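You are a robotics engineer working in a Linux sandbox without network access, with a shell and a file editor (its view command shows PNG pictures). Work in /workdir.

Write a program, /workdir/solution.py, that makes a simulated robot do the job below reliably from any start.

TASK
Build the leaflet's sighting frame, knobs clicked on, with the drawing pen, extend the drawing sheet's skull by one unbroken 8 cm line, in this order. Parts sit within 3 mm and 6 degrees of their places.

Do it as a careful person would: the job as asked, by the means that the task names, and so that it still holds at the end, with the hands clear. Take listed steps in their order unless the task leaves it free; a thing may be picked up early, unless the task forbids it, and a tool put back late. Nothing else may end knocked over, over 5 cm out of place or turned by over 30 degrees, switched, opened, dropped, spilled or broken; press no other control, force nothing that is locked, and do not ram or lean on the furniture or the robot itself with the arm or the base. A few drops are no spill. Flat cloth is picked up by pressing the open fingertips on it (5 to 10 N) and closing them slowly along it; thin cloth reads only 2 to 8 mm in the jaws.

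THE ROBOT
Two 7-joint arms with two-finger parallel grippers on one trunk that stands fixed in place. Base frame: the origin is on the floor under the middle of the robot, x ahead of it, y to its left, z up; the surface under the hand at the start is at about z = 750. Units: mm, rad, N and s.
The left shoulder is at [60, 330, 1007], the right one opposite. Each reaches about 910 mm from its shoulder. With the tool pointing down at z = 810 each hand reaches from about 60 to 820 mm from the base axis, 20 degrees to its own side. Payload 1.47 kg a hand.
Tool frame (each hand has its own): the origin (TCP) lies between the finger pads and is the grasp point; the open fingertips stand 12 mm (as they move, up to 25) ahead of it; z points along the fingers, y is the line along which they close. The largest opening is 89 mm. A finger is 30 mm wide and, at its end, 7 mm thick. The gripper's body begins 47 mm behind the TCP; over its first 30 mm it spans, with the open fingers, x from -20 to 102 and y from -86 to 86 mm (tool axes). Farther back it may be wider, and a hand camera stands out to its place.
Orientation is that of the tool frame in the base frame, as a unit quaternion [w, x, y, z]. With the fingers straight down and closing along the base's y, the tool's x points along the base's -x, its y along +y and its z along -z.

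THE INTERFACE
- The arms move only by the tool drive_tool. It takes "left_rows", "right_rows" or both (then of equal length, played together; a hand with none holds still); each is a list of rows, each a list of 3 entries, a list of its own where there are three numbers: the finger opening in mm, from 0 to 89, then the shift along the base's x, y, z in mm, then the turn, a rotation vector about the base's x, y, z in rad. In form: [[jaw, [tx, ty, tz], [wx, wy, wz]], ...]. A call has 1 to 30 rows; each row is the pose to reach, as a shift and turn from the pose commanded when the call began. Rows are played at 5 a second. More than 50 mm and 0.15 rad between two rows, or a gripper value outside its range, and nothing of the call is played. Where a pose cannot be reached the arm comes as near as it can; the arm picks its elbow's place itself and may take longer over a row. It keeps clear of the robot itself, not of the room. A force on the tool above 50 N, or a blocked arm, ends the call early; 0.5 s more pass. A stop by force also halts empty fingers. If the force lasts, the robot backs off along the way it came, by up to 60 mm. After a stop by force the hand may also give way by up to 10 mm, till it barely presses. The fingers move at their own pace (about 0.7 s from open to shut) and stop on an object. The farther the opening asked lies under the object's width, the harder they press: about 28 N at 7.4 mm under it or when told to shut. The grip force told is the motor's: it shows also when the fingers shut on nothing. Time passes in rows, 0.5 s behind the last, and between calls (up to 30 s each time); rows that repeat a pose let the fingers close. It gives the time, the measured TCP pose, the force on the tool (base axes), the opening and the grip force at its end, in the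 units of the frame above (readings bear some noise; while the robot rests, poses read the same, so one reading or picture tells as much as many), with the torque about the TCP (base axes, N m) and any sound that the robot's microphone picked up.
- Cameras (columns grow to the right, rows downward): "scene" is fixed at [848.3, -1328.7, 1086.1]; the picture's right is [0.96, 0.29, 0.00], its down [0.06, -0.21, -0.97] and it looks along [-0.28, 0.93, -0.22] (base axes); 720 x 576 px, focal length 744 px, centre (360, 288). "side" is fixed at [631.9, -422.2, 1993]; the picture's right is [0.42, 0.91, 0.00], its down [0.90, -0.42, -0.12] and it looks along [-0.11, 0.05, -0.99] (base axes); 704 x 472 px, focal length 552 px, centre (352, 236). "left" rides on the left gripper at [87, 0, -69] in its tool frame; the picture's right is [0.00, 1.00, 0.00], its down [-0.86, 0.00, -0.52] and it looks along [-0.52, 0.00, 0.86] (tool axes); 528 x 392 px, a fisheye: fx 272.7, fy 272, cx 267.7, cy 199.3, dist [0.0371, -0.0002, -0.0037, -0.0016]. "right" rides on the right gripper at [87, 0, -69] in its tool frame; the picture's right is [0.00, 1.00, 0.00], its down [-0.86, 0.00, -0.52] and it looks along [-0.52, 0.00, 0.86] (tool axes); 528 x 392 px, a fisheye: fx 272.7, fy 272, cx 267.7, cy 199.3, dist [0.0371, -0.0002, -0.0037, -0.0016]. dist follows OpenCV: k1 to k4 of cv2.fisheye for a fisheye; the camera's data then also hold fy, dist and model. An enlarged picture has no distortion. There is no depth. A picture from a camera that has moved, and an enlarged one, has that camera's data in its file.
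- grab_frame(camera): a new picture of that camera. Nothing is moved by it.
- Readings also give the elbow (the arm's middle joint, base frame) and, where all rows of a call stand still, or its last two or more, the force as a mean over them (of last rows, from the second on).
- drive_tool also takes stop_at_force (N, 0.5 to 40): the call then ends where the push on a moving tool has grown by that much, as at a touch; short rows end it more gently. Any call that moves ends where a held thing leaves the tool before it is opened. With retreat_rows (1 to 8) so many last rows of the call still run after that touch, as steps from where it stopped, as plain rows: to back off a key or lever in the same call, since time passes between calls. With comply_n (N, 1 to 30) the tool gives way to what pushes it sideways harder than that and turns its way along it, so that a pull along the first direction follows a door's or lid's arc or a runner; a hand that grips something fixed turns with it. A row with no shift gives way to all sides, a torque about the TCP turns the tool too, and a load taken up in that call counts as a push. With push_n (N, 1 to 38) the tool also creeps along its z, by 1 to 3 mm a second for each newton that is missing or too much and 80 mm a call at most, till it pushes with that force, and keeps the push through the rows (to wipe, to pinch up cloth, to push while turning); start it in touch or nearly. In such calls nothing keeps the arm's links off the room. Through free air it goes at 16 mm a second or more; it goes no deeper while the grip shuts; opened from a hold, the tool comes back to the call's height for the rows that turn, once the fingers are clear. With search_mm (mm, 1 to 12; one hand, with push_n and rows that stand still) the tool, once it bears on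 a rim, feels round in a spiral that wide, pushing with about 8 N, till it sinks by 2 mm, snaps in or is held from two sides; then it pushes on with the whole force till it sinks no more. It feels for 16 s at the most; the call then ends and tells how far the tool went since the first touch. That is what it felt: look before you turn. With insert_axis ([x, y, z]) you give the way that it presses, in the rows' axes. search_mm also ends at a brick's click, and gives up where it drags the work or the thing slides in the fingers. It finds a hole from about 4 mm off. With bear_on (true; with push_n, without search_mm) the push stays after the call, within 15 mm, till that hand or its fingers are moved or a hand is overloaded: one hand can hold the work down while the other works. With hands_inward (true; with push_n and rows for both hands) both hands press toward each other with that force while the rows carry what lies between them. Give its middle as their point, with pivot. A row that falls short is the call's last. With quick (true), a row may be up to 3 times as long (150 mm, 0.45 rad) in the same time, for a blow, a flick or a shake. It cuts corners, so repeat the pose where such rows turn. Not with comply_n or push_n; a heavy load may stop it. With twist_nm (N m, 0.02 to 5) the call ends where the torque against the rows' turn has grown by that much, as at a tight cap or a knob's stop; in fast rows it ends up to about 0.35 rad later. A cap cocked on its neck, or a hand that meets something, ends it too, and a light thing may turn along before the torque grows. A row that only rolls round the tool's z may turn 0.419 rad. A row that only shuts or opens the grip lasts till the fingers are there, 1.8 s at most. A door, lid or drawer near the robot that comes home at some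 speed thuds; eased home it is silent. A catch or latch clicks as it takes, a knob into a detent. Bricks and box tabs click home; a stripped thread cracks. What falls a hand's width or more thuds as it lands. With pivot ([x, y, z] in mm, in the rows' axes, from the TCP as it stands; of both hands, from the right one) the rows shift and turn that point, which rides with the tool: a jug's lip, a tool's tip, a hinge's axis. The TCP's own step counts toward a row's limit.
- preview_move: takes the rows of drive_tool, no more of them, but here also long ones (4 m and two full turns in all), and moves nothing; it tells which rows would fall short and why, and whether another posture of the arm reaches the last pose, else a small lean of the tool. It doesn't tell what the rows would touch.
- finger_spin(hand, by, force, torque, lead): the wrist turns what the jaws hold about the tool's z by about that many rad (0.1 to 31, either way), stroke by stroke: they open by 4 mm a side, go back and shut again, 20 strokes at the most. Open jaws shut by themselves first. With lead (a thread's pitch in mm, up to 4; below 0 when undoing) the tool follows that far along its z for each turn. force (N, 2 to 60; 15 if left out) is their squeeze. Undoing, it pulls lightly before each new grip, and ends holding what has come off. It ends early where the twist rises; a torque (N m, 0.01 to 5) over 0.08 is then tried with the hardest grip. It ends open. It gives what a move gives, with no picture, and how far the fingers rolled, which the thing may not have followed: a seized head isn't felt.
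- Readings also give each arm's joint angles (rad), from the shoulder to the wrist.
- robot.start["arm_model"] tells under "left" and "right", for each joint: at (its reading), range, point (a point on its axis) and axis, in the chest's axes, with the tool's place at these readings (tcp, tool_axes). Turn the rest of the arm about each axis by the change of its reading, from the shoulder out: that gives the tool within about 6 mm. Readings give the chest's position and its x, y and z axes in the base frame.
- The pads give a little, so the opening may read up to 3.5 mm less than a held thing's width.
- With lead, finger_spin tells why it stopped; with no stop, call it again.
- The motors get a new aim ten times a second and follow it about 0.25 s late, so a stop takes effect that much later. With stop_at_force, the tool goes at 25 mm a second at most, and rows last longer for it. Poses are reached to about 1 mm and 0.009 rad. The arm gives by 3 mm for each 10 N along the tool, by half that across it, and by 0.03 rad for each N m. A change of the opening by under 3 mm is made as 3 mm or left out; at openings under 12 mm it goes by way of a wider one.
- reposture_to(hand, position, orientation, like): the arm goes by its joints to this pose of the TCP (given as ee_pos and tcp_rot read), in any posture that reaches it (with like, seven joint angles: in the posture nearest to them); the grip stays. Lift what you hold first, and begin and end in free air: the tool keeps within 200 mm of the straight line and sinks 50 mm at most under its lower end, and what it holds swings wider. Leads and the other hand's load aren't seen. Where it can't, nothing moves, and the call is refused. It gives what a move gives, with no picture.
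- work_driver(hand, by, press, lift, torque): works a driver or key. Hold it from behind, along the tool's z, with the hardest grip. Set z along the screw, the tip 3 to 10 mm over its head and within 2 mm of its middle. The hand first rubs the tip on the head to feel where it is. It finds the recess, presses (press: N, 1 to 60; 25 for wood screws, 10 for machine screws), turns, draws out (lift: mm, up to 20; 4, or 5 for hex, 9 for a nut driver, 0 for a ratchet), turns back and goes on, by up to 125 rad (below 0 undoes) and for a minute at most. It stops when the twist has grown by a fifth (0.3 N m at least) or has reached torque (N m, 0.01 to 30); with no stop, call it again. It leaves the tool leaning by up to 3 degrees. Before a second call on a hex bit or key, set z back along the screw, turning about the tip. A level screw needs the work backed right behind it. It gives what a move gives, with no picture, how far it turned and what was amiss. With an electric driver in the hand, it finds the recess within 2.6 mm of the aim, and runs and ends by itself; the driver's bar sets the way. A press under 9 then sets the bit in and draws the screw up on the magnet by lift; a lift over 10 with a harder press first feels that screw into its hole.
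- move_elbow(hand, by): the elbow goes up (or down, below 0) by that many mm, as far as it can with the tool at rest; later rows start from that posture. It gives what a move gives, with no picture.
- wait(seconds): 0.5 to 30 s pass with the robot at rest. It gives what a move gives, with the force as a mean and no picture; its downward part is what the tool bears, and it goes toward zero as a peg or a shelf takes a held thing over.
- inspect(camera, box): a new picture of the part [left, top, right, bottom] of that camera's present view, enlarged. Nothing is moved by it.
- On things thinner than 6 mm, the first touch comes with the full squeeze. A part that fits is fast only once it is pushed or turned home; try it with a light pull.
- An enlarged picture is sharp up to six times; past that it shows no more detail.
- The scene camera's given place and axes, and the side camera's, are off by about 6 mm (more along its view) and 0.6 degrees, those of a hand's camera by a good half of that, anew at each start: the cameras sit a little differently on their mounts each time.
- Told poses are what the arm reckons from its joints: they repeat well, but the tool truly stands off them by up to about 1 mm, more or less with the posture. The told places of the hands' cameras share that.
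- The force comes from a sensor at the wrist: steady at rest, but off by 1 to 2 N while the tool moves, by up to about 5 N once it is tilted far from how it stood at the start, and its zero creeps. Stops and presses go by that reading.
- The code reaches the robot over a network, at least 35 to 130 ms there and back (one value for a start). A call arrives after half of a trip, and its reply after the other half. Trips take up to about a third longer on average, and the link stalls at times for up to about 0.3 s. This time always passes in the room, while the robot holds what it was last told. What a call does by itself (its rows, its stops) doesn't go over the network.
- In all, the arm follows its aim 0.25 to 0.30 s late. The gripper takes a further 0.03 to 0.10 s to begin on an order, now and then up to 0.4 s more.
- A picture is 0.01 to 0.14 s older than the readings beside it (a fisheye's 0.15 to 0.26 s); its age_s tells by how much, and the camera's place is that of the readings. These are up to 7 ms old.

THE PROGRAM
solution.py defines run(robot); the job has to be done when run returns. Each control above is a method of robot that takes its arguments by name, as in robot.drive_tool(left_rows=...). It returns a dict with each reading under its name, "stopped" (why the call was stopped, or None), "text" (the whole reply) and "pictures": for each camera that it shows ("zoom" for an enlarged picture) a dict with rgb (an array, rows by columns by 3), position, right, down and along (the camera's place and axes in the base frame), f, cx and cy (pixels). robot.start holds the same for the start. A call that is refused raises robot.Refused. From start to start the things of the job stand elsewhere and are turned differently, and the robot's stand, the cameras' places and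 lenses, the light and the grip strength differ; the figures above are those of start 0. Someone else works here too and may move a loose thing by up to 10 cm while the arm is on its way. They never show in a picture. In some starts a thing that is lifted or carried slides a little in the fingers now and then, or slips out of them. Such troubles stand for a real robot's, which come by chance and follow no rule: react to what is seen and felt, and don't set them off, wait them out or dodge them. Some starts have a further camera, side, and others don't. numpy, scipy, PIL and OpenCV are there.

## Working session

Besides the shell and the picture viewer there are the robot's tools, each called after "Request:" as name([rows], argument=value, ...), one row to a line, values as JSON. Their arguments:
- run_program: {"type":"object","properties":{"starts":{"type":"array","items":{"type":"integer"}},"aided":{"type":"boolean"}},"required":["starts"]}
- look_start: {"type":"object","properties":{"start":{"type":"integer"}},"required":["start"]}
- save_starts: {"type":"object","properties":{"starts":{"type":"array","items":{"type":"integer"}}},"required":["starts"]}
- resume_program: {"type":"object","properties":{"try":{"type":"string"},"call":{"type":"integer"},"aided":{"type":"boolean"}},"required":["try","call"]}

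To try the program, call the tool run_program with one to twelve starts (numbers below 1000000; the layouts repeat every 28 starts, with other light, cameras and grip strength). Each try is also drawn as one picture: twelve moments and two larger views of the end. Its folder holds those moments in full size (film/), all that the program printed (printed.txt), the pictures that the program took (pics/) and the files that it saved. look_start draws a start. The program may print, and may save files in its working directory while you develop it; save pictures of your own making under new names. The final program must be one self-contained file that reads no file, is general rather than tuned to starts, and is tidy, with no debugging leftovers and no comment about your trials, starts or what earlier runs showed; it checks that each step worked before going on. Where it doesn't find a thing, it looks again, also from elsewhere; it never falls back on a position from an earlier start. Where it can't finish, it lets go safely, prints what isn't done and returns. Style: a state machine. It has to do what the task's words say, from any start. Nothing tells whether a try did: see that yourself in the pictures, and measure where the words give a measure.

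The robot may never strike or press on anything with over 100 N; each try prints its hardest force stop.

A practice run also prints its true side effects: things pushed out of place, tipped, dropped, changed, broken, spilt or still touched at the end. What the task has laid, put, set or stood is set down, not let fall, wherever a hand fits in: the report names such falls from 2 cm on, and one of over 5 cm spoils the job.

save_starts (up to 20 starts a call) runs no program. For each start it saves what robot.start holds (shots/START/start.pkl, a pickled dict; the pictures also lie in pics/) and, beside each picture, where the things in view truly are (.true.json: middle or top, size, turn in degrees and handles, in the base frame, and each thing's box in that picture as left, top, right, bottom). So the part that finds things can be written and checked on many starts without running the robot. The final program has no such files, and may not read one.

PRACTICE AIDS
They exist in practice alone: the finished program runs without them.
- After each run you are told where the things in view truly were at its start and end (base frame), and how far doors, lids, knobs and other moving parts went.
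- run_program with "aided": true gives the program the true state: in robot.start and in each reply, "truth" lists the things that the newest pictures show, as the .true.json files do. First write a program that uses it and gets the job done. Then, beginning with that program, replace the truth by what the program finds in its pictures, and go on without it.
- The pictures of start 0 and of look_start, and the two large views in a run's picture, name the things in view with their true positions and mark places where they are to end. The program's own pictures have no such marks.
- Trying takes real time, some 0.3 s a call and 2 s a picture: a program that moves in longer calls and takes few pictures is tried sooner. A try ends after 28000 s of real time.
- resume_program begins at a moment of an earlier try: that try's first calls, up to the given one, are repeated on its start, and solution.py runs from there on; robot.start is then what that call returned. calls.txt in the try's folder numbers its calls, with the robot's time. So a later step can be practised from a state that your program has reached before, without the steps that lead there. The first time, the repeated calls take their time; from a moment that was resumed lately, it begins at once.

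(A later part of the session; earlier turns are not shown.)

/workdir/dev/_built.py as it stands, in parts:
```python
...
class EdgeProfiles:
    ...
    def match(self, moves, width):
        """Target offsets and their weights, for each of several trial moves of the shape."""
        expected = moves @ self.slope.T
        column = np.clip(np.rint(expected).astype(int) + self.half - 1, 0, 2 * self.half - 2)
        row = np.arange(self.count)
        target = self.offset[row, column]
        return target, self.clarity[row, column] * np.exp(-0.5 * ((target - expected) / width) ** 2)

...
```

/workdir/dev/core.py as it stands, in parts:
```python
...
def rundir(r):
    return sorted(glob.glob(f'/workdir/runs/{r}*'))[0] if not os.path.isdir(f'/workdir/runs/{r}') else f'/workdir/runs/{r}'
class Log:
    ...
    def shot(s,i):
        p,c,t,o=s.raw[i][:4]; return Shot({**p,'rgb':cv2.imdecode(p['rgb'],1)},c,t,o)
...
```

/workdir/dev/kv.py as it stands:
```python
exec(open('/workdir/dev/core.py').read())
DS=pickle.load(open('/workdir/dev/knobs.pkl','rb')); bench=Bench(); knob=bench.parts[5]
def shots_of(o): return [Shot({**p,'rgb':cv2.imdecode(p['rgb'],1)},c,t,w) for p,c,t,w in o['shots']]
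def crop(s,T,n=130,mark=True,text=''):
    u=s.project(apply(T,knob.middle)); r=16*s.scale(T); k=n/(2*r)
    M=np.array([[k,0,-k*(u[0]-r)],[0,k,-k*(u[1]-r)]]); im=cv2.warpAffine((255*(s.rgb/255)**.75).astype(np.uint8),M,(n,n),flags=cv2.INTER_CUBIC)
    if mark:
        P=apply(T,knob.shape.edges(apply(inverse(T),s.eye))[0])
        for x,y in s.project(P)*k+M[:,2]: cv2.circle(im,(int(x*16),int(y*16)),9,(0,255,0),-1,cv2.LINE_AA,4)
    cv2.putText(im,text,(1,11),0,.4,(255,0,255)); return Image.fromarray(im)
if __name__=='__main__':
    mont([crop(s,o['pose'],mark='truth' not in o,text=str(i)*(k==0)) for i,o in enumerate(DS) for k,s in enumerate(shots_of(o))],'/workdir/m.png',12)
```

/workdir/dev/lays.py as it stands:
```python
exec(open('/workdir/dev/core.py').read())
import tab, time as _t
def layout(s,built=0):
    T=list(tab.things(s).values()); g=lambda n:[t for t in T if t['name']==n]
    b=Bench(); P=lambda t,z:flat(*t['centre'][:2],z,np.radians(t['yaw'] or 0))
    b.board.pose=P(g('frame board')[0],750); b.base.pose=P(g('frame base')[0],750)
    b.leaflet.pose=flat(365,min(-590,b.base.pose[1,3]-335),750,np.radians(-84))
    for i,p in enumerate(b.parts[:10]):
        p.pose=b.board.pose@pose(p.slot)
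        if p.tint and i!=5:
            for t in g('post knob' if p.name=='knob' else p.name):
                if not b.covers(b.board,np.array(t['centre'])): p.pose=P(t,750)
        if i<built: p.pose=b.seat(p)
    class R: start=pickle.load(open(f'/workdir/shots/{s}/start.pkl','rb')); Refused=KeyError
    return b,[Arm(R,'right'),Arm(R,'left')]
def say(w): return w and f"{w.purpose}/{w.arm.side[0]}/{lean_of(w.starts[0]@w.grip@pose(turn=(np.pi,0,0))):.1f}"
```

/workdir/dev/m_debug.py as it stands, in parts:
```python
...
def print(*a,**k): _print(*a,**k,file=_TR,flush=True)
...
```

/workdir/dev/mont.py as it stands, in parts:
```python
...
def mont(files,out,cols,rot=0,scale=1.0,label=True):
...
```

Request:
run_program(starts=[121,122,123,124,125,126], aided=true)

```text
start 121: the program ran to its end; ended at 1474 s after 737 calls; force stops 0; side effects: none; picture: runs/054_start121/film.png
truly, at the start (base frame, mm): frame base middle [356.0, -121.0, 761.0], turned -82.0 degrees; grooved post middle [453.0, 169.0, 836.0], turned -92.0 degrees; grooved post middle [450.0, 94.0, 836.0], turned -92.0 degrees; bottom rail middle [324.0, 320.0, 778.0], turned -92.0 degrees; grid pane middle [457.0, 309.0, 806.0], turned -92.0 degrees; top rail middle [389.0, 307.0, 780.0], turned -92.0 degrees; sight rod middle [387.0, 157.0, 790.0], turned -92.0 degrees; sight sleeve middle [385.0, 92.0, 788.0], turned -92.0 degrees; peep sight middle [300.0, 211.0, 792.0], turned -92.0 degrees; post knob middle [312.0, 150.0, 778.0], turned -92.0 degrees; post knob middle [310.0, 90.0, 778.0], turned -92.0 degrees; drawing pen middle [697.0, 75.0, 756.0], turned -173.0 degrees; drawing sheet middle [700.0, -54.0, 750.0], its own corners [[552.0, 151.0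, 750.0], [550.0, -260.0, 758.0], [848.0, -260.0, 754.0], [848.0, 160.0, 754.0]], 100% lying open; frame board middle [375.0, 228.0, 764.0], turned -92.0 degrees
truly, at the end (base frame, mm): frame base middle [356.0, -121.0, 761.0], turned -82.0 degrees; grooved post middle [415.0, -194.0, 836.0], turned 99.0 degrees; grooved post middle [391.0, -35.0, 836.0], turned -82.0 degrees; bottom rail middle [403.0, -114.0, 782.0], turned 98.0 degrees; grid pane middle [403.0, -115.0, 844.0], turned -82.0 degrees; top rail middle [403.0, -114.0, 902.0], turned -82.0 degrees; sight rod middle [387.0, 157.0, 790.0], turned -92.0 degrees; sight sleeve middle [385.0, 92.0, 788.0], turned -92.0 degrees; peep sight middle [300.0, 211.0, 792.0], turned -92.0 degrees; post knob middle [391.0, -35.0, 917.0], turned 86.0 degrees; post knob middle [415.0, -194.0, 917.0], turned 2.0 degrees; drawing pen middle [697.0, 75.0, 756.0], turned -173.0 degrees; drawing sheet middle [699.0, -54.0, 750.0], its own corners [[552.0, 151.0, 750.0], [550.0, -259.0, 758.0], [848.0, -260.0, 754.0], [848.0, 160.0, 754.0]], 100% lying open; frame leaflet middle [336.0, -484.0, 883.0], turned -89.0 degrees; graphite pencil middle [666.0, -323.0, 754.0], turned -2.0 degrees; dip pen middle [665.0, -377.0, 754.0], turned 95.0 degrees
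SUMMARY seated 7 calls 737 MB 319 events ["1/['0']", "1/['0']", '522:the knob has slid in the jaws', '523:the knob slipped out of the fingers']

start 122: the program ran to its end; ended at 1117 s after 524 calls; force stops 1, the hardest at 50 N; side effects: none; picture: runs/054_start122/film.png
truly, at the start (base frame, mm): frame base middle [393.0, -190.0, 761.0], turned -88.0 degrees; grooved post middle [481.0, 90.0, 836.0], turned -92.0 degrees; grooved post middle [478.0, 15.0, 836.0], turned -92.0 degrees; bottom rail middle [351.0, 240.0, 778.0], turned -92.0 degrees; grid pane middle [484.0, 230.0, 806.0], turned -92.0 degrees; top rail middle [416.0, 227.0, 780.0], turned -92.0 degrees; sight rod middle [416.0, 77.0, 790.0], turned -92.0 degrees; sight sleeve middle [255.0, -119.0, 770.0], turned -156.0 degrees; peep sight middle [327.0, 130.0, 792.0], turned -92.0 degrees; post knob middle [340.0, 70.0, 778.0], turned -92.0 degrees; post knob middle [338.0, 10.0, 778.0], turned -92.0 degrees; drawing pen middle [697.0, 25.0, 756.0], turned -173.0 degrees; drawing sheet middle [700.0, -104.0, 750.0], its own corners [[552.0, 101.0, 750.0], [550.0, -310.0, 758.0], [848.0, -310.0, 754.0], [848.0, 110.0, 754.0]], 100% lying open; frame board middle [403.0, 148.0, 764.0], turned -92.0 degrees; frame leaflet middle [378.0, -535.0, 883.0], turned -93.0 degrees; graphite pencil middle [666.0, -373.0, 754.0], turned -2.0 degrees
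truly, at the end (base frame, mm): frame base middle [393.0, -190.0, 761.0], turned -88.0 degrees; grooved post middle [443.0, -268.0, 836.0], turned -87.0 degrees; grooved post middle [438.0, -109.0, 836.0], turned 92.0 degrees; bottom rail middle [440.0, -189.0, 782.0], turned -88.0 degrees; grid pane middle [441.0, -188.0, 844.0], turned 92.0 degrees; top rail middle [441.0, -188.0, 902.0], turned -88.0 degrees; sight rod middle [416.0, 77.0, 790.0], turned -92.0 degrees; sight sleeve middle [255.0, -119.0, 770.0], turned -156.0 degrees; peep sight middle [328.0, 130.0, 792.0], turned -92.0 degrees; post knob middle [479.0, 15.0, 771.0], turned 50.0 degrees; post knob middle [339.0, 10.0, 778.0], turned -92.0 degrees; drawing pen middle [697.0, 25.0, 756.0], turned -173.0 degrees; drawing sheet middle [700.0, -104.0, 750.0], its own corners [[552.0, 101.0, 750.0], [550.0, -310.0, 758.0], [848.0, -310.0, 754.0], [848.0, 110.0, 754.0]], 100% lying open; frame leaflet middle [378.0, -535.0, 883.0], turned -93.0 degrees
SUMMARY seated 5 calls 524 MB 295 events ["1/['1']"]

start 123: the program ran to its end; ended at 1376 s after 663 calls; force stops 0; side effects: none; picture: runs/054_start123/film.png
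truly, at the start (base frame, mm): frame base middle [391.0, -263.0, 761.0], turned 2.0 degrees; grooved post middle [448.0, 35.0, 836.0], turned -91.0 degrees; grooved post middle [446.0, -40.0, 836.0], turned -91.0 degrees; bottom rail middle [317.0, 183.0, 778.0], turned -91.0 degrees; grid pane middle [449.0, 175.0, 806.0], turned -91.0 degrees; top rail middle [381.0, 172.0, 780.0], turned -91.0 degrees; sight rod middle [383.0, 22.0, 790.0], turned -91.0 degrees; sight sleeve middle [241.0, -173.0, 770.0], turned 56.0 degrees; peep sight middle [294.0, 74.0, 792.0], turned -91.0 degrees; post knob middle [307.0, 13.0, 778.0], turned -91.0 degrees; post knob middle [306.0, -47.0, 778.0], turned -91.0 degrees; drawing pen middle [697.0, -25.0, 756.0], turned -173.0 degrees; drawing sheet middle [700.0, -154.0, 750.0], its own corners [[552.0, 51.0, 750.0], [550.0, -360.0, 758.0], [848.0, -360.0, 754.0], [848.0, 60.0, 754.0]], 100% lying open; frame board middle [369.0, 92.0, 764.0], turned -91.0 degrees; graphite pencil middle [666.0, -423.0, 754.0], turned -2.0 degrees
truly, at the end (base frame, mm): frame base middle [390.0, -264.0, 761.0], turned 1.0 degrees; grooved post middle [469.0, -214.0, 836.0], turned -179.0 degrees; grooved post middle [309.0, -218.0, 836.0], turned -179.0 degrees; bottom rail middle [390.0, -216.0, 782.0], turned -179.0 degrees; grid pane middle [389.0, -216.0, 844.0], turned -179.0 degrees; top rail middle [389.0, -216.0, 902.0], turned -179.0 degrees; sight rod middle [383.0, 21.0, 790.0], turned -91.0 degrees; sight sleeve middle [241.0, -173.0, 770.0], turned 56.0 degrees; peep sight middle [294.0, 74.0, 792.0], turned -91.0 degrees; post knob middle [308.0, -218.0, 917.0], turned 9.0 degrees; post knob middle [469.0, -214.0,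 917.0], turned -25.0 degrees; drawing pen middle [697.0, -25.0, 756.0], turned -173.0 degrees; drawing sheet middle [700.0, -154.0, 750.0], its own corners [[552.0, 51.0, 750.0], [550.0, -360.0, 758.0], [848.0, -360.0, 754.0], [848.0, 60.0, 754.0]], 100% lying open; graphite pencil middle [666.0, -423.0, 754.0], turned -2.0 degrees; frame board middle [369.0, 92.0, 764.0], turned -91.0 degrees; dip pen middle [665.0, -477.0, 754.0], turned 95.0 degrees
SUMMARY seated 7 calls 663 MB 311 events ['109:the grid pane is not where it was', "1/['0']", '279:the knob slipped out of the fingers', '335:the knob slipped out of the fingers', "1/['0']"]

start 124: the program ran to its end; ended at 1595 s after 730 calls; force stops 0; side effects: none; picture: runs/054_start124/film.png
truly, at the start (base frame, mm): frame base middle [441.0, -235.0, 761.0], turned -11.0 degrees; grooved post middle [500.0, 86.0, 836.0], turned -84.0 degrees; grooved post middle [508.0, 12.0, 836.0], turned -84.0 degrees; bottom rail middle [350.0, 216.0, 778.0], turned -84.0 degrees; grid pane middle [483.0, 225.0, 806.0], turned -84.0 degrees; top rail middle [416.0, 213.0, 780.0], turned -84.0 degrees; sight rod middle [437.0, 64.0, 790.0], turned -84.0 degrees; sight sleeve middle [444.0, 0.0, 788.0], turned -84.0 degrees; peep sight middle [342.0, 104.0, 792.0], turned -84.0 degrees; post knob middle [364.0, 46.0, 778.0], turned -84.0 degrees; post knob middle [370.0, -13.0, 778.0], turned -84.0 degrees; drawing pen middle [747.0, -25.0, 756.0], turned -173.0 degrees; drawing sheet middle [750.0, -154.0, 750.0], its own corners [[602.0, 51.0, 750.0], [600.0, -360.0, 758.0], [898.0, -360.0, 754.0], [898.0, 60.0, 754.0]], 100% lying open; frame board middle [415.0, 132.0, 764.0], turned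 -84.0 degrees; pen cap middle [740.0, 34.0, 758.0], turned -173.0 degrees; brown wrapping paper middle [724.0, 303.0, 752.0], its own corners [[603.0, 415.0, 750.0], [658.0, 191.0, 752.0], [850.0, 179.0, 753.0], [790.0, 484.0, 756.0]], 100% lying open
truly, at the end (base frame, mm): frame base middle [441.0, -235.0, 761.0], turned -11.0 degrees; grooved post middle [529.0, -203.0, 836.0], turned 170.0 degrees; grooved post middle [371.0, -173.0, 836.0], turned 169.0 degrees; bottom rail middle [450.0, -188.0, 782.0], turned -10.0 degrees; grid pane middle [451.0, -188.0, 844.0], turned 169.0 degrees; top rail middle [450.0, -188.0, 902.0], turned 169.0 degrees; sight rod middle [437.0, 64.0, 790.0], turned -84.0 degrees; sight sleeve middle [444.0, 0.0, 788.0], turned -84.0 degrees; peep sight middle [342.0, 104.0, 792.0], turned -84.0 degrees; post knob middle [511.0, 619.0, 760.0], turned -78.0 degrees; post knob middle [370.0, -13.0, 778.0], turned -84.0 degrees; drawing pen middle [747.0, -25.0, 756.0], turned -173.0 degrees; drawing sheet middle [750.0, -154.0, 750.0], its own corners [[602.0, 51.0, 750.0], [600.0, -360.0, 758.0], [898.0, -360.0, 754.0], [898.0, 60.0, 754.0]], 100% lying open; frame leaflet middle [407.0, -606.0, 883.0], turned -87.0 degrees
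SUMMARY seated 5 calls 730 MB 336 events ['60:the post slipped out of the fingers', "1/['0']", '268:the knob has slid in the jaws', '295:the knob slipped out of the fingers', '347:the knob has slid in the jaws', '382:the knob slipped out of the fingers', '455:the fingers missed the knob', '512:the knob slipped out of the fingers', '596:the knob slipped out of the fingers', '653:the knob has slid in the jaws']

start 125: the program ran to its end; ended at 1532 s after 787 calls; force stops 1, the hardest at 50 N; side effects: none; picture: runs/054_start125/film.png
truly, at the start (base frame, mm): frame base middle [421.0, -176.0, 761.0], turned -91.0 degrees; grooved post middle [456.0, 126.0, 836.0], turned -90.0 degrees; grooved post middle [456.0, 51.0, 836.0], turned -90.0 degrees; bottom rail middle [322.0, 271.0, 778.0], turned -90.0 degrees; grid pane middle [455.0, 266.0, 806.0], turned -90.0 degrees; top rail middle [387.0, 261.0, 780.0], turned -90.0 degrees; sight rod middle [391.0, 111.0, 790.0], turned -90.0 degrees; sight sleeve middle [391.0, 46.0, 788.0], turned -90.0 degrees; peep sight middle [301.0, 161.0, 792.0], turned -90.0 degrees; post knob middle [316.0, 101.0, 778.0], turned -90.0 degrees; post knob middle [316.0, 41.0, 778.0], turned -90.0 degrees; drawing pen middle [690.0, 51.0, 756.0], turned -180.0 degrees; drawing sheet middle [700.0, -104.0, 750.0], its own corners [[552.0, 101.0, 750.0], [550.0, -310.0, 758.0], [848.0, -310.0, 754.0], [848.0, 110.0, 754.0]], 100% lying open; frame board middle [376.0, 181.0, 764.0], turned -90.0 degrees
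truly, at the end (base frame, mm): frame base middle [422.0, -176.0, 761.0], turned -91.0 degrees; grooved post middle [467.0, -257.0, 836.0], turned -92.0 degrees; grooved post middle [472.0, -97.0, 836.0], turned -92.0 degrees; bottom rail middle [470.0, -176.0, 782.0], turned 88.0 degrees; grid pane middle [470.0, -177.0, 844.0], turned 88.0 degrees; top rail middle [470.0, -177.0, 902.0], turned 89.0 degrees; sight rod middle [391.0, 111.0, 790.0], turned -90.0 degrees; sight sleeve middle [391.0, 46.0, 788.0], turned -90.0 degrees; peep sight middle [301.0, 161.0, 792.0], turned -90.0 degrees; post knob middle [472.0, -97.0, 917.0], turned 144.0 degrees; post knob middle [467.0, -257.0, 917.0], turned 170.0 degrees; drawing pen middle [688.0, 50.0, 756.0], turned -180.0 degrees; drawing sheet middle [699.0, -104.0, 750.0], its own corners [[550.0, 99.0, 750.0], [551.0, -312.0, 758.0], [849.0, -310.0, 754.0], [846.0, 110.0, 754.0]], 100% lying open; graphite pencil middle [666.0, -373.0, 754.0], turned -2.0 degrees; dip pen middle [665.0, -427.0, 754.0], turned 95.0 degrees; frame leaflet middle [362.0, -593.0, 883.0], turned -87.0 degrees
SUMMARY seated 7 calls 787 MB 295 events ["1/['1']", '230:the knob has slid in the jaws', '455:the right arm was stopped on its way', "1/['0']"]

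start 126: the program ran to its end; ended at 870 s after 491 calls; force stops 0; side effects: none; picture: runs/054_start126/film.png
truly, at the start (base frame, mm): frame base middle [442.0, -142.0, 761.0], turned -23.0 degrees; grooved post middle [481.0, 177.0, 836.0], turned -97.0 degrees; grooved post middle [471.0, 102.0, 836.0], turned -97.0 degrees; bottom rail middle [364.0, 337.0, 778.0], turned -97.0 degrees; grid pane middle [496.0, 316.0, 806.0], turned -97.0 degrees; top rail middle [428.0, 319.0, 780.0], turned -97.0 degrees; sight rod middle [414.0, 170.0, 790.0], turned -97.0 degrees; sight sleeve middle [406.0, 105.0, 788.0], turned -97.0 degrees; peep sight middle [331.0, 231.0, 792.0], turned -97.0 degrees; post knob middle [339.0, 169.0, 778.0], turned -97.0 degrees; post knob middle [331.0, 110.0, 778.0], turned -97.0 degrees; drawing pen middle [747.0, 76.0, 756.0], turned -173.0 degrees; drawing sheet middle [750.0, -54.0, 750.0], its own corners [[602.0, 151.0, 750.0], [600.0, -259.0, 758.0], [898.0, -260.0, 754.0], [898.0, 160.0, 754.0]], 100% lying open; frame board middle [408.0, 241.0, 764.0], turned -97.0 degrees
truly, at the end (base frame, mm): frame base middle [442.0, -142.0, 761.0], turned -23.0 degrees; grooved post middle [535.0, -129.0, 836.0], turned -23.0 degrees; grooved post middle [387.0, -67.0, 836.0], turned -24.0 degrees; bottom rail middle [461.0, -98.0, 782.0], turned 157.0 degrees; grid pane middle [461.0, -98.0, 844.0], turned -23.0 degrees; top rail middle [461.0, -98.0, 902.0], turned -23.0 degrees; sight rod middle [414.0, 170.0, 790.0], turned -97.0 degrees; sight sleeve middle [406.0, 105.0, 788.0], turned -97.0 degrees; peep sight middle [331.0, 231.0, 792.0], turned -97.0 degrees; post knob middle [387.0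, -66.0, 917.0], turned 98.0 degrees; post knob middle [535.0, -129.0, 917.0], turned 129.0 degrees; drawing pen middle [747.0, 76.0, 756.0], turned -173.0 degrees; drawing sheet middle [750.0, -54.0, 750.0], its own corners [[602.0, 151.0, 750.0], [600.0, -259.0, 758.0], [898.0, -260.0, 754.0], [898.0, 160.0, 754.0]], 100% lying open; graphite pencil middle [716.0, -323.0, 754.0], turned -2.0 degrees; dip pen middle [715.0, -377.0, 754.0], turned 95.0 degrees; pen cap middle [740.0, 134.0, 758.0], turned -173.0 degrees
SUMMARY seated 7 calls 491 MB 294 events ["1/['1']", "1/['0']", '443:the knob has slid in the jaws']
```

```bash
cd /workdir && for s in 124 122; do echo "=== $s"; dev/pk 054_start$s 135 | sed 's/guess#\([0-9]*\) r12 ev=[0-9.]*/g\1/; s/ [0-9]*s$//' | cut -c1-110; done; for s in 122 125; do grep -B4 -A2 'STOP.*50\|FORCE.* F\[.*[4-9][0-9]\.' runs/054_start$s/trace.txt | head -0; done
```

```text
=== 124
 way seat right lean 0.25 from [485 226 754] tilt 0 to [451 -189 792]
 way seat right lean 0.00 from [416 213 775] tilt 0 to [450 -189 896]
 way seat right lean 0.00 from [363 47 768] tilt 0 to [372 -174 906]
 ** HELD True [372.1 -173.3 949.6] true [371, -173, 950.0] tilt 0
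 ** TOSSED 70 [493.0 -253.1 804.6]
 g72 at=[438.2 -256.6 780.9] tilt=84 true [438, -255, 781.0] tilt 84
 way lay left lean 0.00 from [428 -257 781] tilt 84 to [503 -107 759]
 !! TROUBLE the knob has slid in the jaws
 == set_down knob @285
 !! TROUBLE the knob slipped out of the fingers
 g253 at=[539.2 301.6 759.5] tilt=84 true [539, 302, 759.0] tilt 84
 way lay left lean 0.00 from [539 312 759] tilt 84 to [503 413 759]
 !! TROUBLE the knob has slid in the jaws
 == set_down knob @366
 !! TROUBLE the knob slipped out of the fingers
 g434 at=[545.4 573.6 759.1] tilt=85 true [545, 573, 759.0] tilt 84
 way lay left lean 1.10 from [548 583 759] tilt 85 to [512 582 752]
 g440 at=[510.8 582.0 759.5] tilt=0 true [511, 582, 760.0] tilt 0
 way seat left lean 0.00 from [511 582 750] tilt 0 to [372 -174 906]
 !! TROUBLE the fingers missed the knob
 g457 at=[460.8 638.4 759.1] tilt=0 true [461, 638, 760.0] tilt 0
 way seat left lean 0.00 from [461 638 750] tilt 0 to [372 -174 906]
 !! TROUBLE the knob slipped out of the fingers
 g474 at=[574.1 165.2 759.3] tilt=84 true [574, 166, 759.0] tilt 84
 way lay left lean 1.10 from [574 175 759] tilt 84 to [513 540 752]
 g480 at=[513.2 539.9 759.8] tilt=1 true [513, 540, 760.0] tilt 0
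 way seat left lean 0.00 from [513 540 750] tilt 0 to [372 -174 906]
 !! TROUBLE the knob slipped out of the fingers
 g497 at=[521.8 586.5 760.3] tilt=83 true [521, 586, 760.0] tilt 106
 way lay left lean 1.10 from [522 596 759] tilt 83 to [512 582 752]
 !! TROUBLE the knob has slid in the jaws
 == set_down knob @674
 g516 at=[533.6 515.2 760.5] tilt=180 true [533, 515, 760.0] tilt 180
 way lay left lean 0.61 from [534 515 770] tilt 180 to [506 616 769]
 == give_up knob @724
=== 122
 way seat right lean 0.00 from [340 70 768] tilt 0 to [437 -109 906]
 ** HELD True [437.1 -109.5 950.6] true [437, -109, 950.0] tilt 1
 ** TOSSED 70 [456.7 18.4 801.2]
 g57 at=[486.7 -11.6 773.8] tilt=83 true [485, -14, 777.0] tilt 85
 way drag right lean 0.00 from [493 -19 773] tilt 83 to [493 23 773]
 == drag knob @200
 g62 at=[478.8 14.8 772.5] tilt=143 true [479, 15, 772.0] tilt 137
 way drag right lean 0.00 from [485 15 781] tilt 143 to [501 53 781]
 == drag knob @221
 g67 at=[478.0 15.1 772.7] tilt=108 true [478, 16, 771.0] tilt 118
 way drag right lean 0.00 from [485 21 776] tilt 108 to [515 -9 776]
 == drag knob @247
 g72 at=[478.3 15.5 772.6] tilt=107 true [478, 16, 772.0] tilt 114
 way drag right lean 0.00 from [486 21 776] tilt 107 to [516 -8 776]
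 == drag knob @275
 g77 at=[478.3 15.3 771.7] tilt=108 true [479, 16, 772.0] tilt 113
 way drag right lean 0.00 from [486 21 775] tilt 108 to [516 -9 775]
 == drag knob @303
 g82 at=[478.3 15.2 771.7] tilt=108 true [479, 16, 772.0] tilt 116
 way drag right lean 0.00 from [486 21 775] tilt 108 to [516 -9 775]
 == drag knob @330
 g91 at=[480.2 16.1 768.1] tilt=146 true [479, 16, 771.0] tilt 131
 way drag right lean 0.00 from [484 20 776] tilt 146 to [514 -9 776]
 == drag knob @382
 g96 at=[479.2 14.9 772.9] tilt=145 true [479, 15, 771.0] tilt 131
 way drag right lean 0.00 from [485 16 781] tilt 145 to [501 -23 781]
 == drag knob @409
 g101 at=[479.0 14.5 773.6] tilt=83 true [479, 14, 772.0] tilt 111
 way drag right lean 0.00 from [487 8 772] tilt 83 to [503 47 772]
 == drag knob @429
 g106 at=[479.0 15.0 773.6] tilt=108 true [479, 14, 772.0] tilt 113
 way drag right lean 0.00 from [485 8 777] tilt 108 to [501 47 777]
 == drag knob @451
 g111 at=[479.1 14.9 773.4] tilt=107 true [479, 15, 772.0] tilt 110
 way drag right lean 0.00 from [485 8 776] tilt 107 to [502 47 776]
 == drag knob @473
 g116 at=[478.5 15.9 772.1] tilt=107 true [479, 15, 771.0] tilt 122
 way drag right lean 0.00 from [486 10 775] tilt 107 to [502 49 775]
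 == drag knob @495
 g121 at=[479.4 14.7 773.0] tilt=146 true [479, 15, 771.0] tilt 129
 == give_up knob @515
```

```bash
cd /workdir && cat > dev/pr <<'EOF'
#!/bin/bash
# pr run from to : all drive calls between two numbers, short
/workdir/dev/pl $1 | awk -v a=$2 -v b=$3 '{ if (match($0,/^ *[0-9]+ t/)) n=$1+0; if (n>=a && n<=b) print }' | grep -v 'guess\|Setback' | awk '/fit#/{l=$0;next}{if(l)print l; l=""; print}' | sed 's/ drive//; s/\.[0-9]\([] ]\)/\1/g' | cut -c1-${4:-125}
EOF
chmod +x dev/pr; dev/pl 054_start124 | awk '{ if (match($0,/^ *[0-9]+ t/)) n=$1+0; if (n>=259 && n<=296 || n>=340 && n<=348 || n>=378 && n<=382 || n>=450 && n<=455) print }' | grep -v 'guess\|Setback' | awk '/fit#/{l=$0;next}{if(l)print l; l=""; print}' | grep -v ' r n' | sed 's/ drive//' | cut -c1-135
```

```text
 259 t511 l n2 j30 [0.0 0.0 0.0] -> [439.2 -265.1 868.7] F[-0.5 -0.1 -0.3] w29.5 g0 
 260 t512 l n2 j30 [-0.8 0.7 -30.7] -> [438.1 -264.4 838.5] F[-0.4 0.3 -0.3] w29.5 g0 
 261 t514 l n4 j30 [-0.2 0.1 -40.0] {sf: 4} -> [437.8 -264.0 797.6] F[-0.5 0.3 -0.5] w29.5 g0 
 262 t516 l n2 j0 [0.0 0.0 0.0] -> [437.8 -263.9 797.4] F[-0.4 0.4 -0.6] w19.5 g28 
 == lift knob @262
 263 t517 l n3 j0 [0.0 0.0 30.0] -> [438.0 -263.8 827.9] F[-0.4 0.0 -0.7] w19.5 g28 
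 == use knob @263
 == lay knob @263
 264 t520 l n6 j0 [-21.6 34.0 162.9] -> [416.4 -230.3 990.7] F[-0.6 0.2 -0.3] w19.5 g28 
 265 t522 l n8 j0 [99.8 124.8 0.1] -> [516.8 -104.5 991.6] F[-0.4 0.1 -0.4] w19.5 g28 
 266 t524 l n5 j0 [0.0 -0.0 -145.0] -> [517.0 -105.3 846.4] F[-0.7 0.0 -0.4] w19.5 g28 
 267 t526 l n4 j0 [0.0 -0.0 -35.0] {sf: 5} -> [516.2 -105.6 810.8] F[-0.5 0.1 -0.4] w19.5 g28 
 fit#74 knob s=0.26/0.5 d=[-0.1 -0.1 -1.0] r=[0 -0 0] at=[502.7 -107.4 794.5]
 !! TROUBLE the knob has slid in the jaws
 == recover knob @268
 269 t530 l n15 j0 [0.0 0.0 150.0] -> [516.4 -104.6 961.3] F[-0.3 0.0 -0.7] w19.5 g28 
 == examine knob @269
 270 t532 l n8 j0 [-32.6 60.5 75.6] -> [483.8 -43.8 1036.4] F[-0.6 -0.1 -0.4] w19.5 g28 
 271 t534 l n7 j0 [-39.9 57.2 50.8] -> [443.6 13.2 1086.8] F[-0.5 -0.1 -0.9] w19.5 g28 
 272 t537 l n7 j0 [-44.0 53.4 32.5] -> [400.1 66.8 1119.5] F[-0.6 0.1 -0.8] w19.5 g28 
 fit#75 knob s=0.25/0.6 d=[-0.1 -0.1 3.1] r=[0 -0 0] at=[408.1 77.8 1099.0]
 == survey knob @273
 274 t539 l n4 j0 [0.0 104.0 -30.0] -> [400.4 170.4 1089.6] F[-0.3 0.1 -0.5] w19.5 g28 
 == resume knob @285
 == set_down knob @285
 295 t584 l n9 j0 [52.6 47.8 -43.4] -> [428.9 193.5 1066.8] F[-0.3 0.0 -0.4] w0.0 g23 STOP 5 (left) the held thing left the tool {'hear
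 !! TROUBLE the knob slipped out of the fingers
 == recover knob @295
 296 t585 l n2 j8 [0.0 0.0 0.0] -> [429.2 193.7 1067.2] F[-0.5 0.2 -0.4] w8.0 g0 
 340 t719 l n7 j0 [-10.2 44.1 0.3] -> [536.9 344.2 866.6] F[-0.4 0.5 -0.4] w20.0 g27 
 341 t721 l n7 j0 [-14.2 42.0 -0.0] -> [523.3 386.6 866.9] F[0.1 0.3 -0.3] w20.0 g28 
 343 t724 l n7 j0 [-18.2 40.1 -0.3] -> [505.4 426.7 865.8] F[-0.2 0.3 -0.3] w20.0 g27 
 345 t726 l n1 j0 [0.0 0.0 -19.7] -> [505.6 426.4 846.3] F[-0.1 0.3 -0.3] w20.0 g28 
 346 t728 l n4 j0 [0.0 0.0 -35.0] {sf: 5} -> [504.8 426.2 811.5] F[-0.3 0.0 -0.4] w20.0 g28 
 fit#255 knob s=0.22/0.6 d=[0.0 0.2 0.2] r=[-0 0 -0] at=[502.7 412.8 793.4]
 !! TROUBLE the knob has slid in the jaws
 == recover knob @347
 348 t732 l n15 j0 [0.0 0.0 150.0] -> [504.8 426.5 961.6] F[-0.4 0.2 -0.4] w20.0 g28 
 == examine knob @348
 379 t800 l n8 j0 [23.2 60.5 -37.6] -> [517.3 340.7 964.0] F[-0.1 0.2 -0.4] w19.5 g28 
 381 t803 l n8 j0 [11.0 66.2 -37.8] -> [528.4 406.8 926.6] F[-0.2 0.2 -0.4] w19.5 g28 
 382 t805 l n8 j0 [-2.3 67.0 -36.4] -> [525.9 467.2 893.1] F[-0.4 0.3 0.1] w0.0 g22 STOP 8 (left) the held thing left the tool {'heard'
 !! TROUBLE the knob slipped out of the fingers
 == recover knob @382
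 450 t996 l n2 j88 [0.0 0.0 0.0] -> [511.4 580.4 848.0] F[-0.4 0.5 -0.1] w88.0 g0 
 fit#441 knob s=0.62/1.0 d=[0.0 0.3 -0.4] r=[0 -0 -0] at=[511.0 581.7 749.6]
 == grasp knob @451
 452 t998 l n2 j34 [0.0 0.0 0.0] -> [511.5 580.4 848.0] F[-0.5 0.5 -0.1] w34.0 g0 
 453 t999 l n2 j34 [0.2 -0.2 -30.0] -> [511.6 580.8 818.5] F[-0.2 0.6 0.3] w34.0 g0 
 454 t1001 l n4 j34 [0.0 0.0 -40.0] {sf: 4} -> [511.1 580.2 777.6] F[-0.6 0.2 -0.1] w34.0 g0 
 455 t1003 l n2 j0 [0.0 0.0 0.0] -> [511.0 580.3 778.2] F[-0.4 0.3 0.0] w0.0 g22 
 !! TROUBLE the fingers missed the knob
 == recover knob @455
```

```bash
cd /workdir && export OMP_NUM_THREADS=1 OPENBLAS_NUM_THREADS=1 && rm -f m.png; for s in 121 124 125 126; do grep -B1 'TROUBLE the knob has slid' runs/054_start$s/trace.txt | grep fit | sed "s/^ */$s /" | cut -c1-100; done; cat > /tmp/v.py <<'EOF'
exec(open('/workdir/dev/kv.py').read().split("if __name__")[0])
import re
ims=[]
for s in (121,124,125,126):
    run=f'054_start{s}'; L=Log(run); t=open(rundir(run)+'/trace.txt').read()
    for m in re.finditer(r'fit#(\d+) knob.*\n.*TROUBLE the knob has slid',t):
        i=int(m.group(1)); j=max(k for k in range(i) if L.fits[k]['name']=='knob')
        for k in (j,i):
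            f=L.fits[k]; ims.append(crop(L.shot(f['shots'][0]),f['guess'] if k==i else f['pose'],n=220,text=f"{s} {k} {f['state']} {f['support']:.2f}"))
L=Log('054_start124'); f=L.fits[441]; ims.append(crop(L.shot(f['shots'][0]),f['pose'],n=220,text='441'))
mont(ims,'/workdir/m.png',6)
EOF
python /tmp/v.py
```

```text
121 fit#99 knob s=0.24/0.5 d=[-0.0 -0.0 -0.0] r=[0 -0 -0] at=[502.9 -67.3 793.9]
124 fit#74 knob s=0.26/0.5 d=[-0.1 -0.1 -1.0] r=[0 -0 0] at=[502.7 -107.4 794.5]
124 fit#255 knob s=0.22/0.6 d=[0.0 0.2 0.2] r=[-0 0 -0] at=[502.7 412.8 793.4]
124 fit#499 knob s=0.41/0.8 d=[-0.2 -0.0 -0.7] r=[-0 -1 0] at=[511.9 582.1 787.0]
125 fit#59 knob s=0.29/0.5 d=[0.1 -0.1 -1.2] r=[0 1 -0] at=[503.0 -386.7 794.8]
126 fit#82 knob s=0.55/0.7 d=[0.7 0.2 -2.8] r=[-0 8 -0] at=[533.1 -128.0 942.6]
```

View /workdir/m.png

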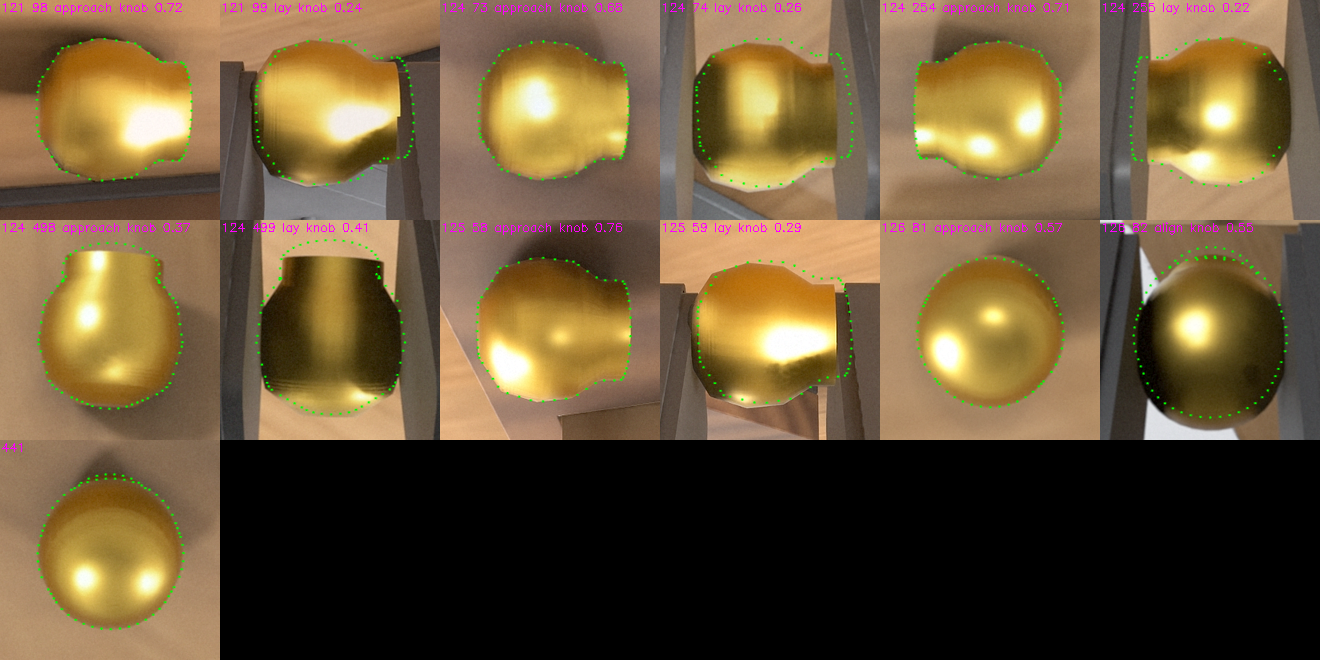

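```bash
cd /workdir && for s in 122 125; do grep 'STOP' runs/054_start$s/trace.txt | grep -v 'sf:' | cut -c1-170; done; dev/pr 054_start125 452 456 170;  dev/pk 054_start125 400 | head -8 | cut -c1-120; grep 'STOP' runs/054_start122/trace.txt | grep 'sf: 12' | cut -c1-140; dev/pk 054_start126 400 | head -8 | cut -c1-120
```

```text
 452 t895 r n4 j28 [-39 5 99] -> [679 -413 1088] F[0 0 0] w28 g0 
 453 t898 r n8 j28 [-144 42 51] -> [534 -370 1138] F[0 0 0] w28 g0 
 454 t900 r n8 j28 [-162 -4 -51] -> [372 -375 1088] F[0 0 -0] w28 g0 
 455 t902 r n4 j28 [0 0 -94] -> [378 -372 1022] F[-1 1 2] w44 g0 STOP 4 (right) the force on the tool passed its limit at 50 N (the readings are from after the {'st
 !! TROUBLE the right arm was stopped on its way
 == recover knob @455
 456 t903 r n2 j52 [0 0 0] -> [378 -372 1022] F[-1 1 2] w53 g0 {'stops so far': '1, the hardest at 50 N'}
 guess#116 r12 ev=0.54 at=[513.4 579.7 758.8] tilt=0 true [513, 580, 760.0] tilt 0
 way seat left lean 0.00 from [513 580 750] tilt 0 to [473 -96 906] 3s
 == press knob @527
 way seat right lean 0.00 from [315 42 768] tilt 0 to [468 -256 906] 3s
 ** HELD True [467.9 -255.9 949.9] true [468, -255, 950.0] tilt 0
 ** TOSSED 70 [570.0 -5.1 778.8]
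 guess#127 r12 ev=0.62 at=[574.2 -27.6 762.5] tilt=179 true [573, -27, 760.0] tilt 180
 way lay right lean 0.61 from [574 -28 770] tilt 179 to [307 276 787] 36s
 guess#80 r12 ev=0.62 at=[422.3 581.2 756.4] tilt=0 true [422, 583, 760.0] tilt 0
 way seat left lean 0.15 from [422 581 746] tilt 0 to [534 -128 906] 7s
 !! TROUBLE the knob has slid in the jaws
 way on use seat left lean 0.15 to [534 -128 906] 2s
 == press knob @480
```

```bash
cd /workdir && export OMP_NUM_THREADS=1 OPENBLAS_NUM_THREADS=1; grep -n 'leaflet' runs/054_start125/trace.txt | cut -c1-130 | head -12; grep '== ' runs/054_start125/trace.txt | awk -F@ '$2>395 && $2<470' | tr -d '\n'; echo; dev/pk 054_start125 200 | head -14 | cut -c1-120; cat dev/tr.py | head -8; python dev/tr.py 054_start125 'frame leaflet' | head; grep -c . runs/054_start122/trace.txt; grep 'passed its limit' runs/054_start122/trace.txt | cut -c1-150
```

```text
  == recover knob @455  == survey knob @458
 way lay right lean 0.55 from [428 -248 781] tilt 84 to [503 -387 759] 14s
 !! TROUBLE the knob has slid in the jaws
 == set_down knob @252
 guess#76 r12 ev=0.58 at=[498.4 -366.6 759.8] tilt=84 true [498, -366, 759.0] tilt 85
 way lay right lean 0.85 from [505 -360 759] tilt 84 to [390 450 759] 16s
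 guess#82 r12 ev=0.65 at=[389.4 459.7 758.9] tilt=85 true [389, 460, 759.0] tilt 85
 way lay left lean 1.10 from [389 450 759] tilt 85 to [513 580 752] 10s
 guess#100 r12 ev=0.50 at=[513.4 580.2 759.0] tilt=0 true [513, 580, 760.0] tilt 0
 !! TROUBLE the right arm was stopped on its way
 guess#116 r12 ev=0.54 at=[513.4 579.7 758.8] tilt=0 true [513, 580, 760.0] tilt 0
 way seat left lean 0.00 from [513 580 750] tilt 0 to [473 -96 906] 3s
 == press knob @527
 way seat right lean 0.00 from [315 42 768] tilt 0 to [468 -256 906] 3s
 ** HELD True [467.9 -255.9 949.9] true [468, -255, 950.0] tilt 0
# tr.py run name : the true places of a thing over a run
import pickle,sys,glob
d=pickle.load(open(glob.glob(f'/workdir/runs/{sys.argv[1]}*/log.pkl')[0],'rb'))
print('; '.join(f"{n}:{[int(x) for x in t['centre']]} {t.get('tilt')}" for n,t in sorted(d['truth'].values(),key=lambda v:v[0]) if sys.argv[2] in t['name'] and n>=int((sys.argv[3:] or [0])[0])))
454:[355, -590, 883] 0; 455:[355, -593, 883] 0; 456:[361, -593, 883] 0; 787:[362, -593, 883] 0
617
    335 t662 drive r n14 j0 [29.7 -29.7 0.0] {'stop_at_force': 12} -> [480.9 13.0 807.4] F[0.9 -0.9 2.9] w0.0 g0 stopped in row 7 (right hand): the fo
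```

```bash
cd /workdir && export OMP_NUM_THREADS=1 OPENBLAS_NUM_THREADS=1; python - <<'EOF'
import glob,re
import numpy as np
T,F=[],[]
for f in glob.glob('/workdir/runs/05[0-9]*/trace.txt'):
    for m in re.finditer(r'guess#(\d+) r12 ev=([\d.]+) .*?tone=([\d.]+) at=\[([^\]]*)\] tilt=(\d+) (true)?',open(f).read()):
        (T if m.group(6) else F).append((float(m.group(2)),float(m.group(3)),f.split('/')[3][:3]+f.split('/')[3][9:],m.group(1)))
print(len(T),np.percentile([t[0] for t in T],[0,2,5,10,25,50])); print(sorted(F,reverse=True)[:14])
EOF
cat dev/evpen.py | cut -c1-200 | head -30; cat dev/evs2.py | cut -c1-200 | head -20
```

```text
180 [0.27  0.39  0.41  0.439 0.48  0.55 ]
[(0.73, 0.79, '052109', '24'), (0.7, 0.71, '05276', '73'), (0.67, 0.83, '05247', '562')]
# offline: can the pen be taken, written with and put back?  evpen.py seed n [jitter]
exec(open('/workdir/dev/lays.py').read())
LAY=pickle.load(open('/workdir/dev/lay28.pkl','rb'))
if not os.path.exists('/workdir/dev/lines.pkl'):
    L=Log('046_start84'); c=[c for c,v in L.d['snaps'].items() if pickle.loads(v[0])['state']=='poise'][0]
    job,_=job_at('046_start84',c); pickle.dump(([(a-(700,-204,0),b-(700,-204,0)) for a,b in job.lines],job.home),open('/workdir/dev/lines.pkl','wb'))
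LINES,HOME=pickle.load(open('/workdir/dev/lines.pkl','rb'))
def trial(s,rng,J):
    b,arms=layout(s,10); l=LAY[s]; j=lambda a:rng.uniform(-a,a)*J
    b.move(b.base,flat(l['frame base'][0]+j(25),l['frame base'][1]+j(30),750,np.radians(l['frame base'][2]+j(20))))
    b.board.pose=flat(l['frame board'][0]+j(20),l['frame board'][1]+j(20),750,np.radians(l['frame board'][2]+j(6)))
    b.leaflet.pose=flat(*l['frame leaflet'][:2],750,np.radians(l['frame leaflet'][2])) if 'frame leaflet' in l else flat(l['drawing sheet'][0]-335,b.base.pose[1,3]-335,750,np.radians(-88))
    sheet=np.r_[l['drawing sheet'][:2],0]; lines=[(a+sheet,c+sheet) for a,c in LINES]
    mv=(rng.random()<.3)*100
    T=flat(l['drawing pen'][0]+j(5+mv*.7),l['drawing pen'][1]+j(20+mv*.5),0,np.radians(l['drawing pen'][2]+173+j(8+mv/4)))@flat(-697,75,0)@HOME
    home,known,drawn,out=T,[],False,[]; t0=_t.time(); b.pen.pose=T
    for n in range(6):
        w=PenPlanner(b,T,arms,home,known,drawn).way(); out.append(say(w))
        if w is None: break
        hold=replace(w,cost=0,play=TIGHT_PLAY)
        if w.purpose=='draw':
            known=lines; w=PenPlanner(b,T,arms,home,known,drawn).way_from(hold,True)
            if w and w.purpose=='draw':
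                rank=[k for k,(a,c) in enumerate(lines) if norm(c-w.path[1])<.1][0]
                out.append(f'line{rank} c{w.cost:.1f} up{(w.end@w.grip)[2,2]:.2f}'); drawn=True; w=PenPlanner(b,T,arms,home,known,drawn).way_from(hold,True)
            out.append(w and w.purpose)
            if w is None: break
        if w.purpose=='put back' and drawn: out.append('OK %s'%(w.end-home)[:3,3].round(0)); break
        T=b.pen.pose=settled(b.pen,w.end,b); out.append(f'at{apply(T,b.pen.middle).round(0)} {np.degrees(np.arctan2(T[1,2],T[0,2])):.0f}')
    print(s,apply(home,b.pen.middle).round(0),out,f'{_t.time()-t0:.0f}s',flush=True)
# later surveys: does find_again keep a right pose, and mend a wrong one?  evs2.py half runs...
exec(open('/workdir/dev/core.py').read())
rng=np.random.default_rng(0)
ds=sorted(x for r in sys.argv[2:] for x in glob.glob(f'/workdir/runs/{r}*'))[int(sys.argv[1])::2]
for d in ds:
    run=os.path.basename(d)
    if not os.path.exists(d+'/log.pkl'): continue
    L=Log(run); st={c:[pickle.loads(x)['state'] for x in sn] for c,sn in L.d['snaps'].items()}
    sv=[c for c in st if st[c][0]=='survey'][1:]; sv=[c for c in sv if c<=273][-2:] if run=='046_start90' else sv[::max(1,len(sv)//2)][:3]
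    for c in sv:
        rs=[k for k in st if k>c and st[k][0]=='resume']
        if not rs: continue
        job,_=job_at(run,c); after,_=job_at(run,rs[0]); b=job.bench
        ids=[i for i,r in enumerate(L.raw) if c<r[4]<=rs[0] and r[5].startswith('survey')]
        if job.part is None or len(ids)!=2: continue
        shots=[L.shot(i) for i in ids]; job.arms=after.arms; out=[]; t0=time.time()
        for t in (b.board,b.base,b.leaflet):
            true=t.pose; err=lambda:round(norm((t.pose-true)[:3,3])+100*abs(wrap(yaw_of(t.pose)-yaw_of(true))))
            riders=[(p,p.pose) for p in b.parts]
            job.find_again(t,shots); e=[err()]
```

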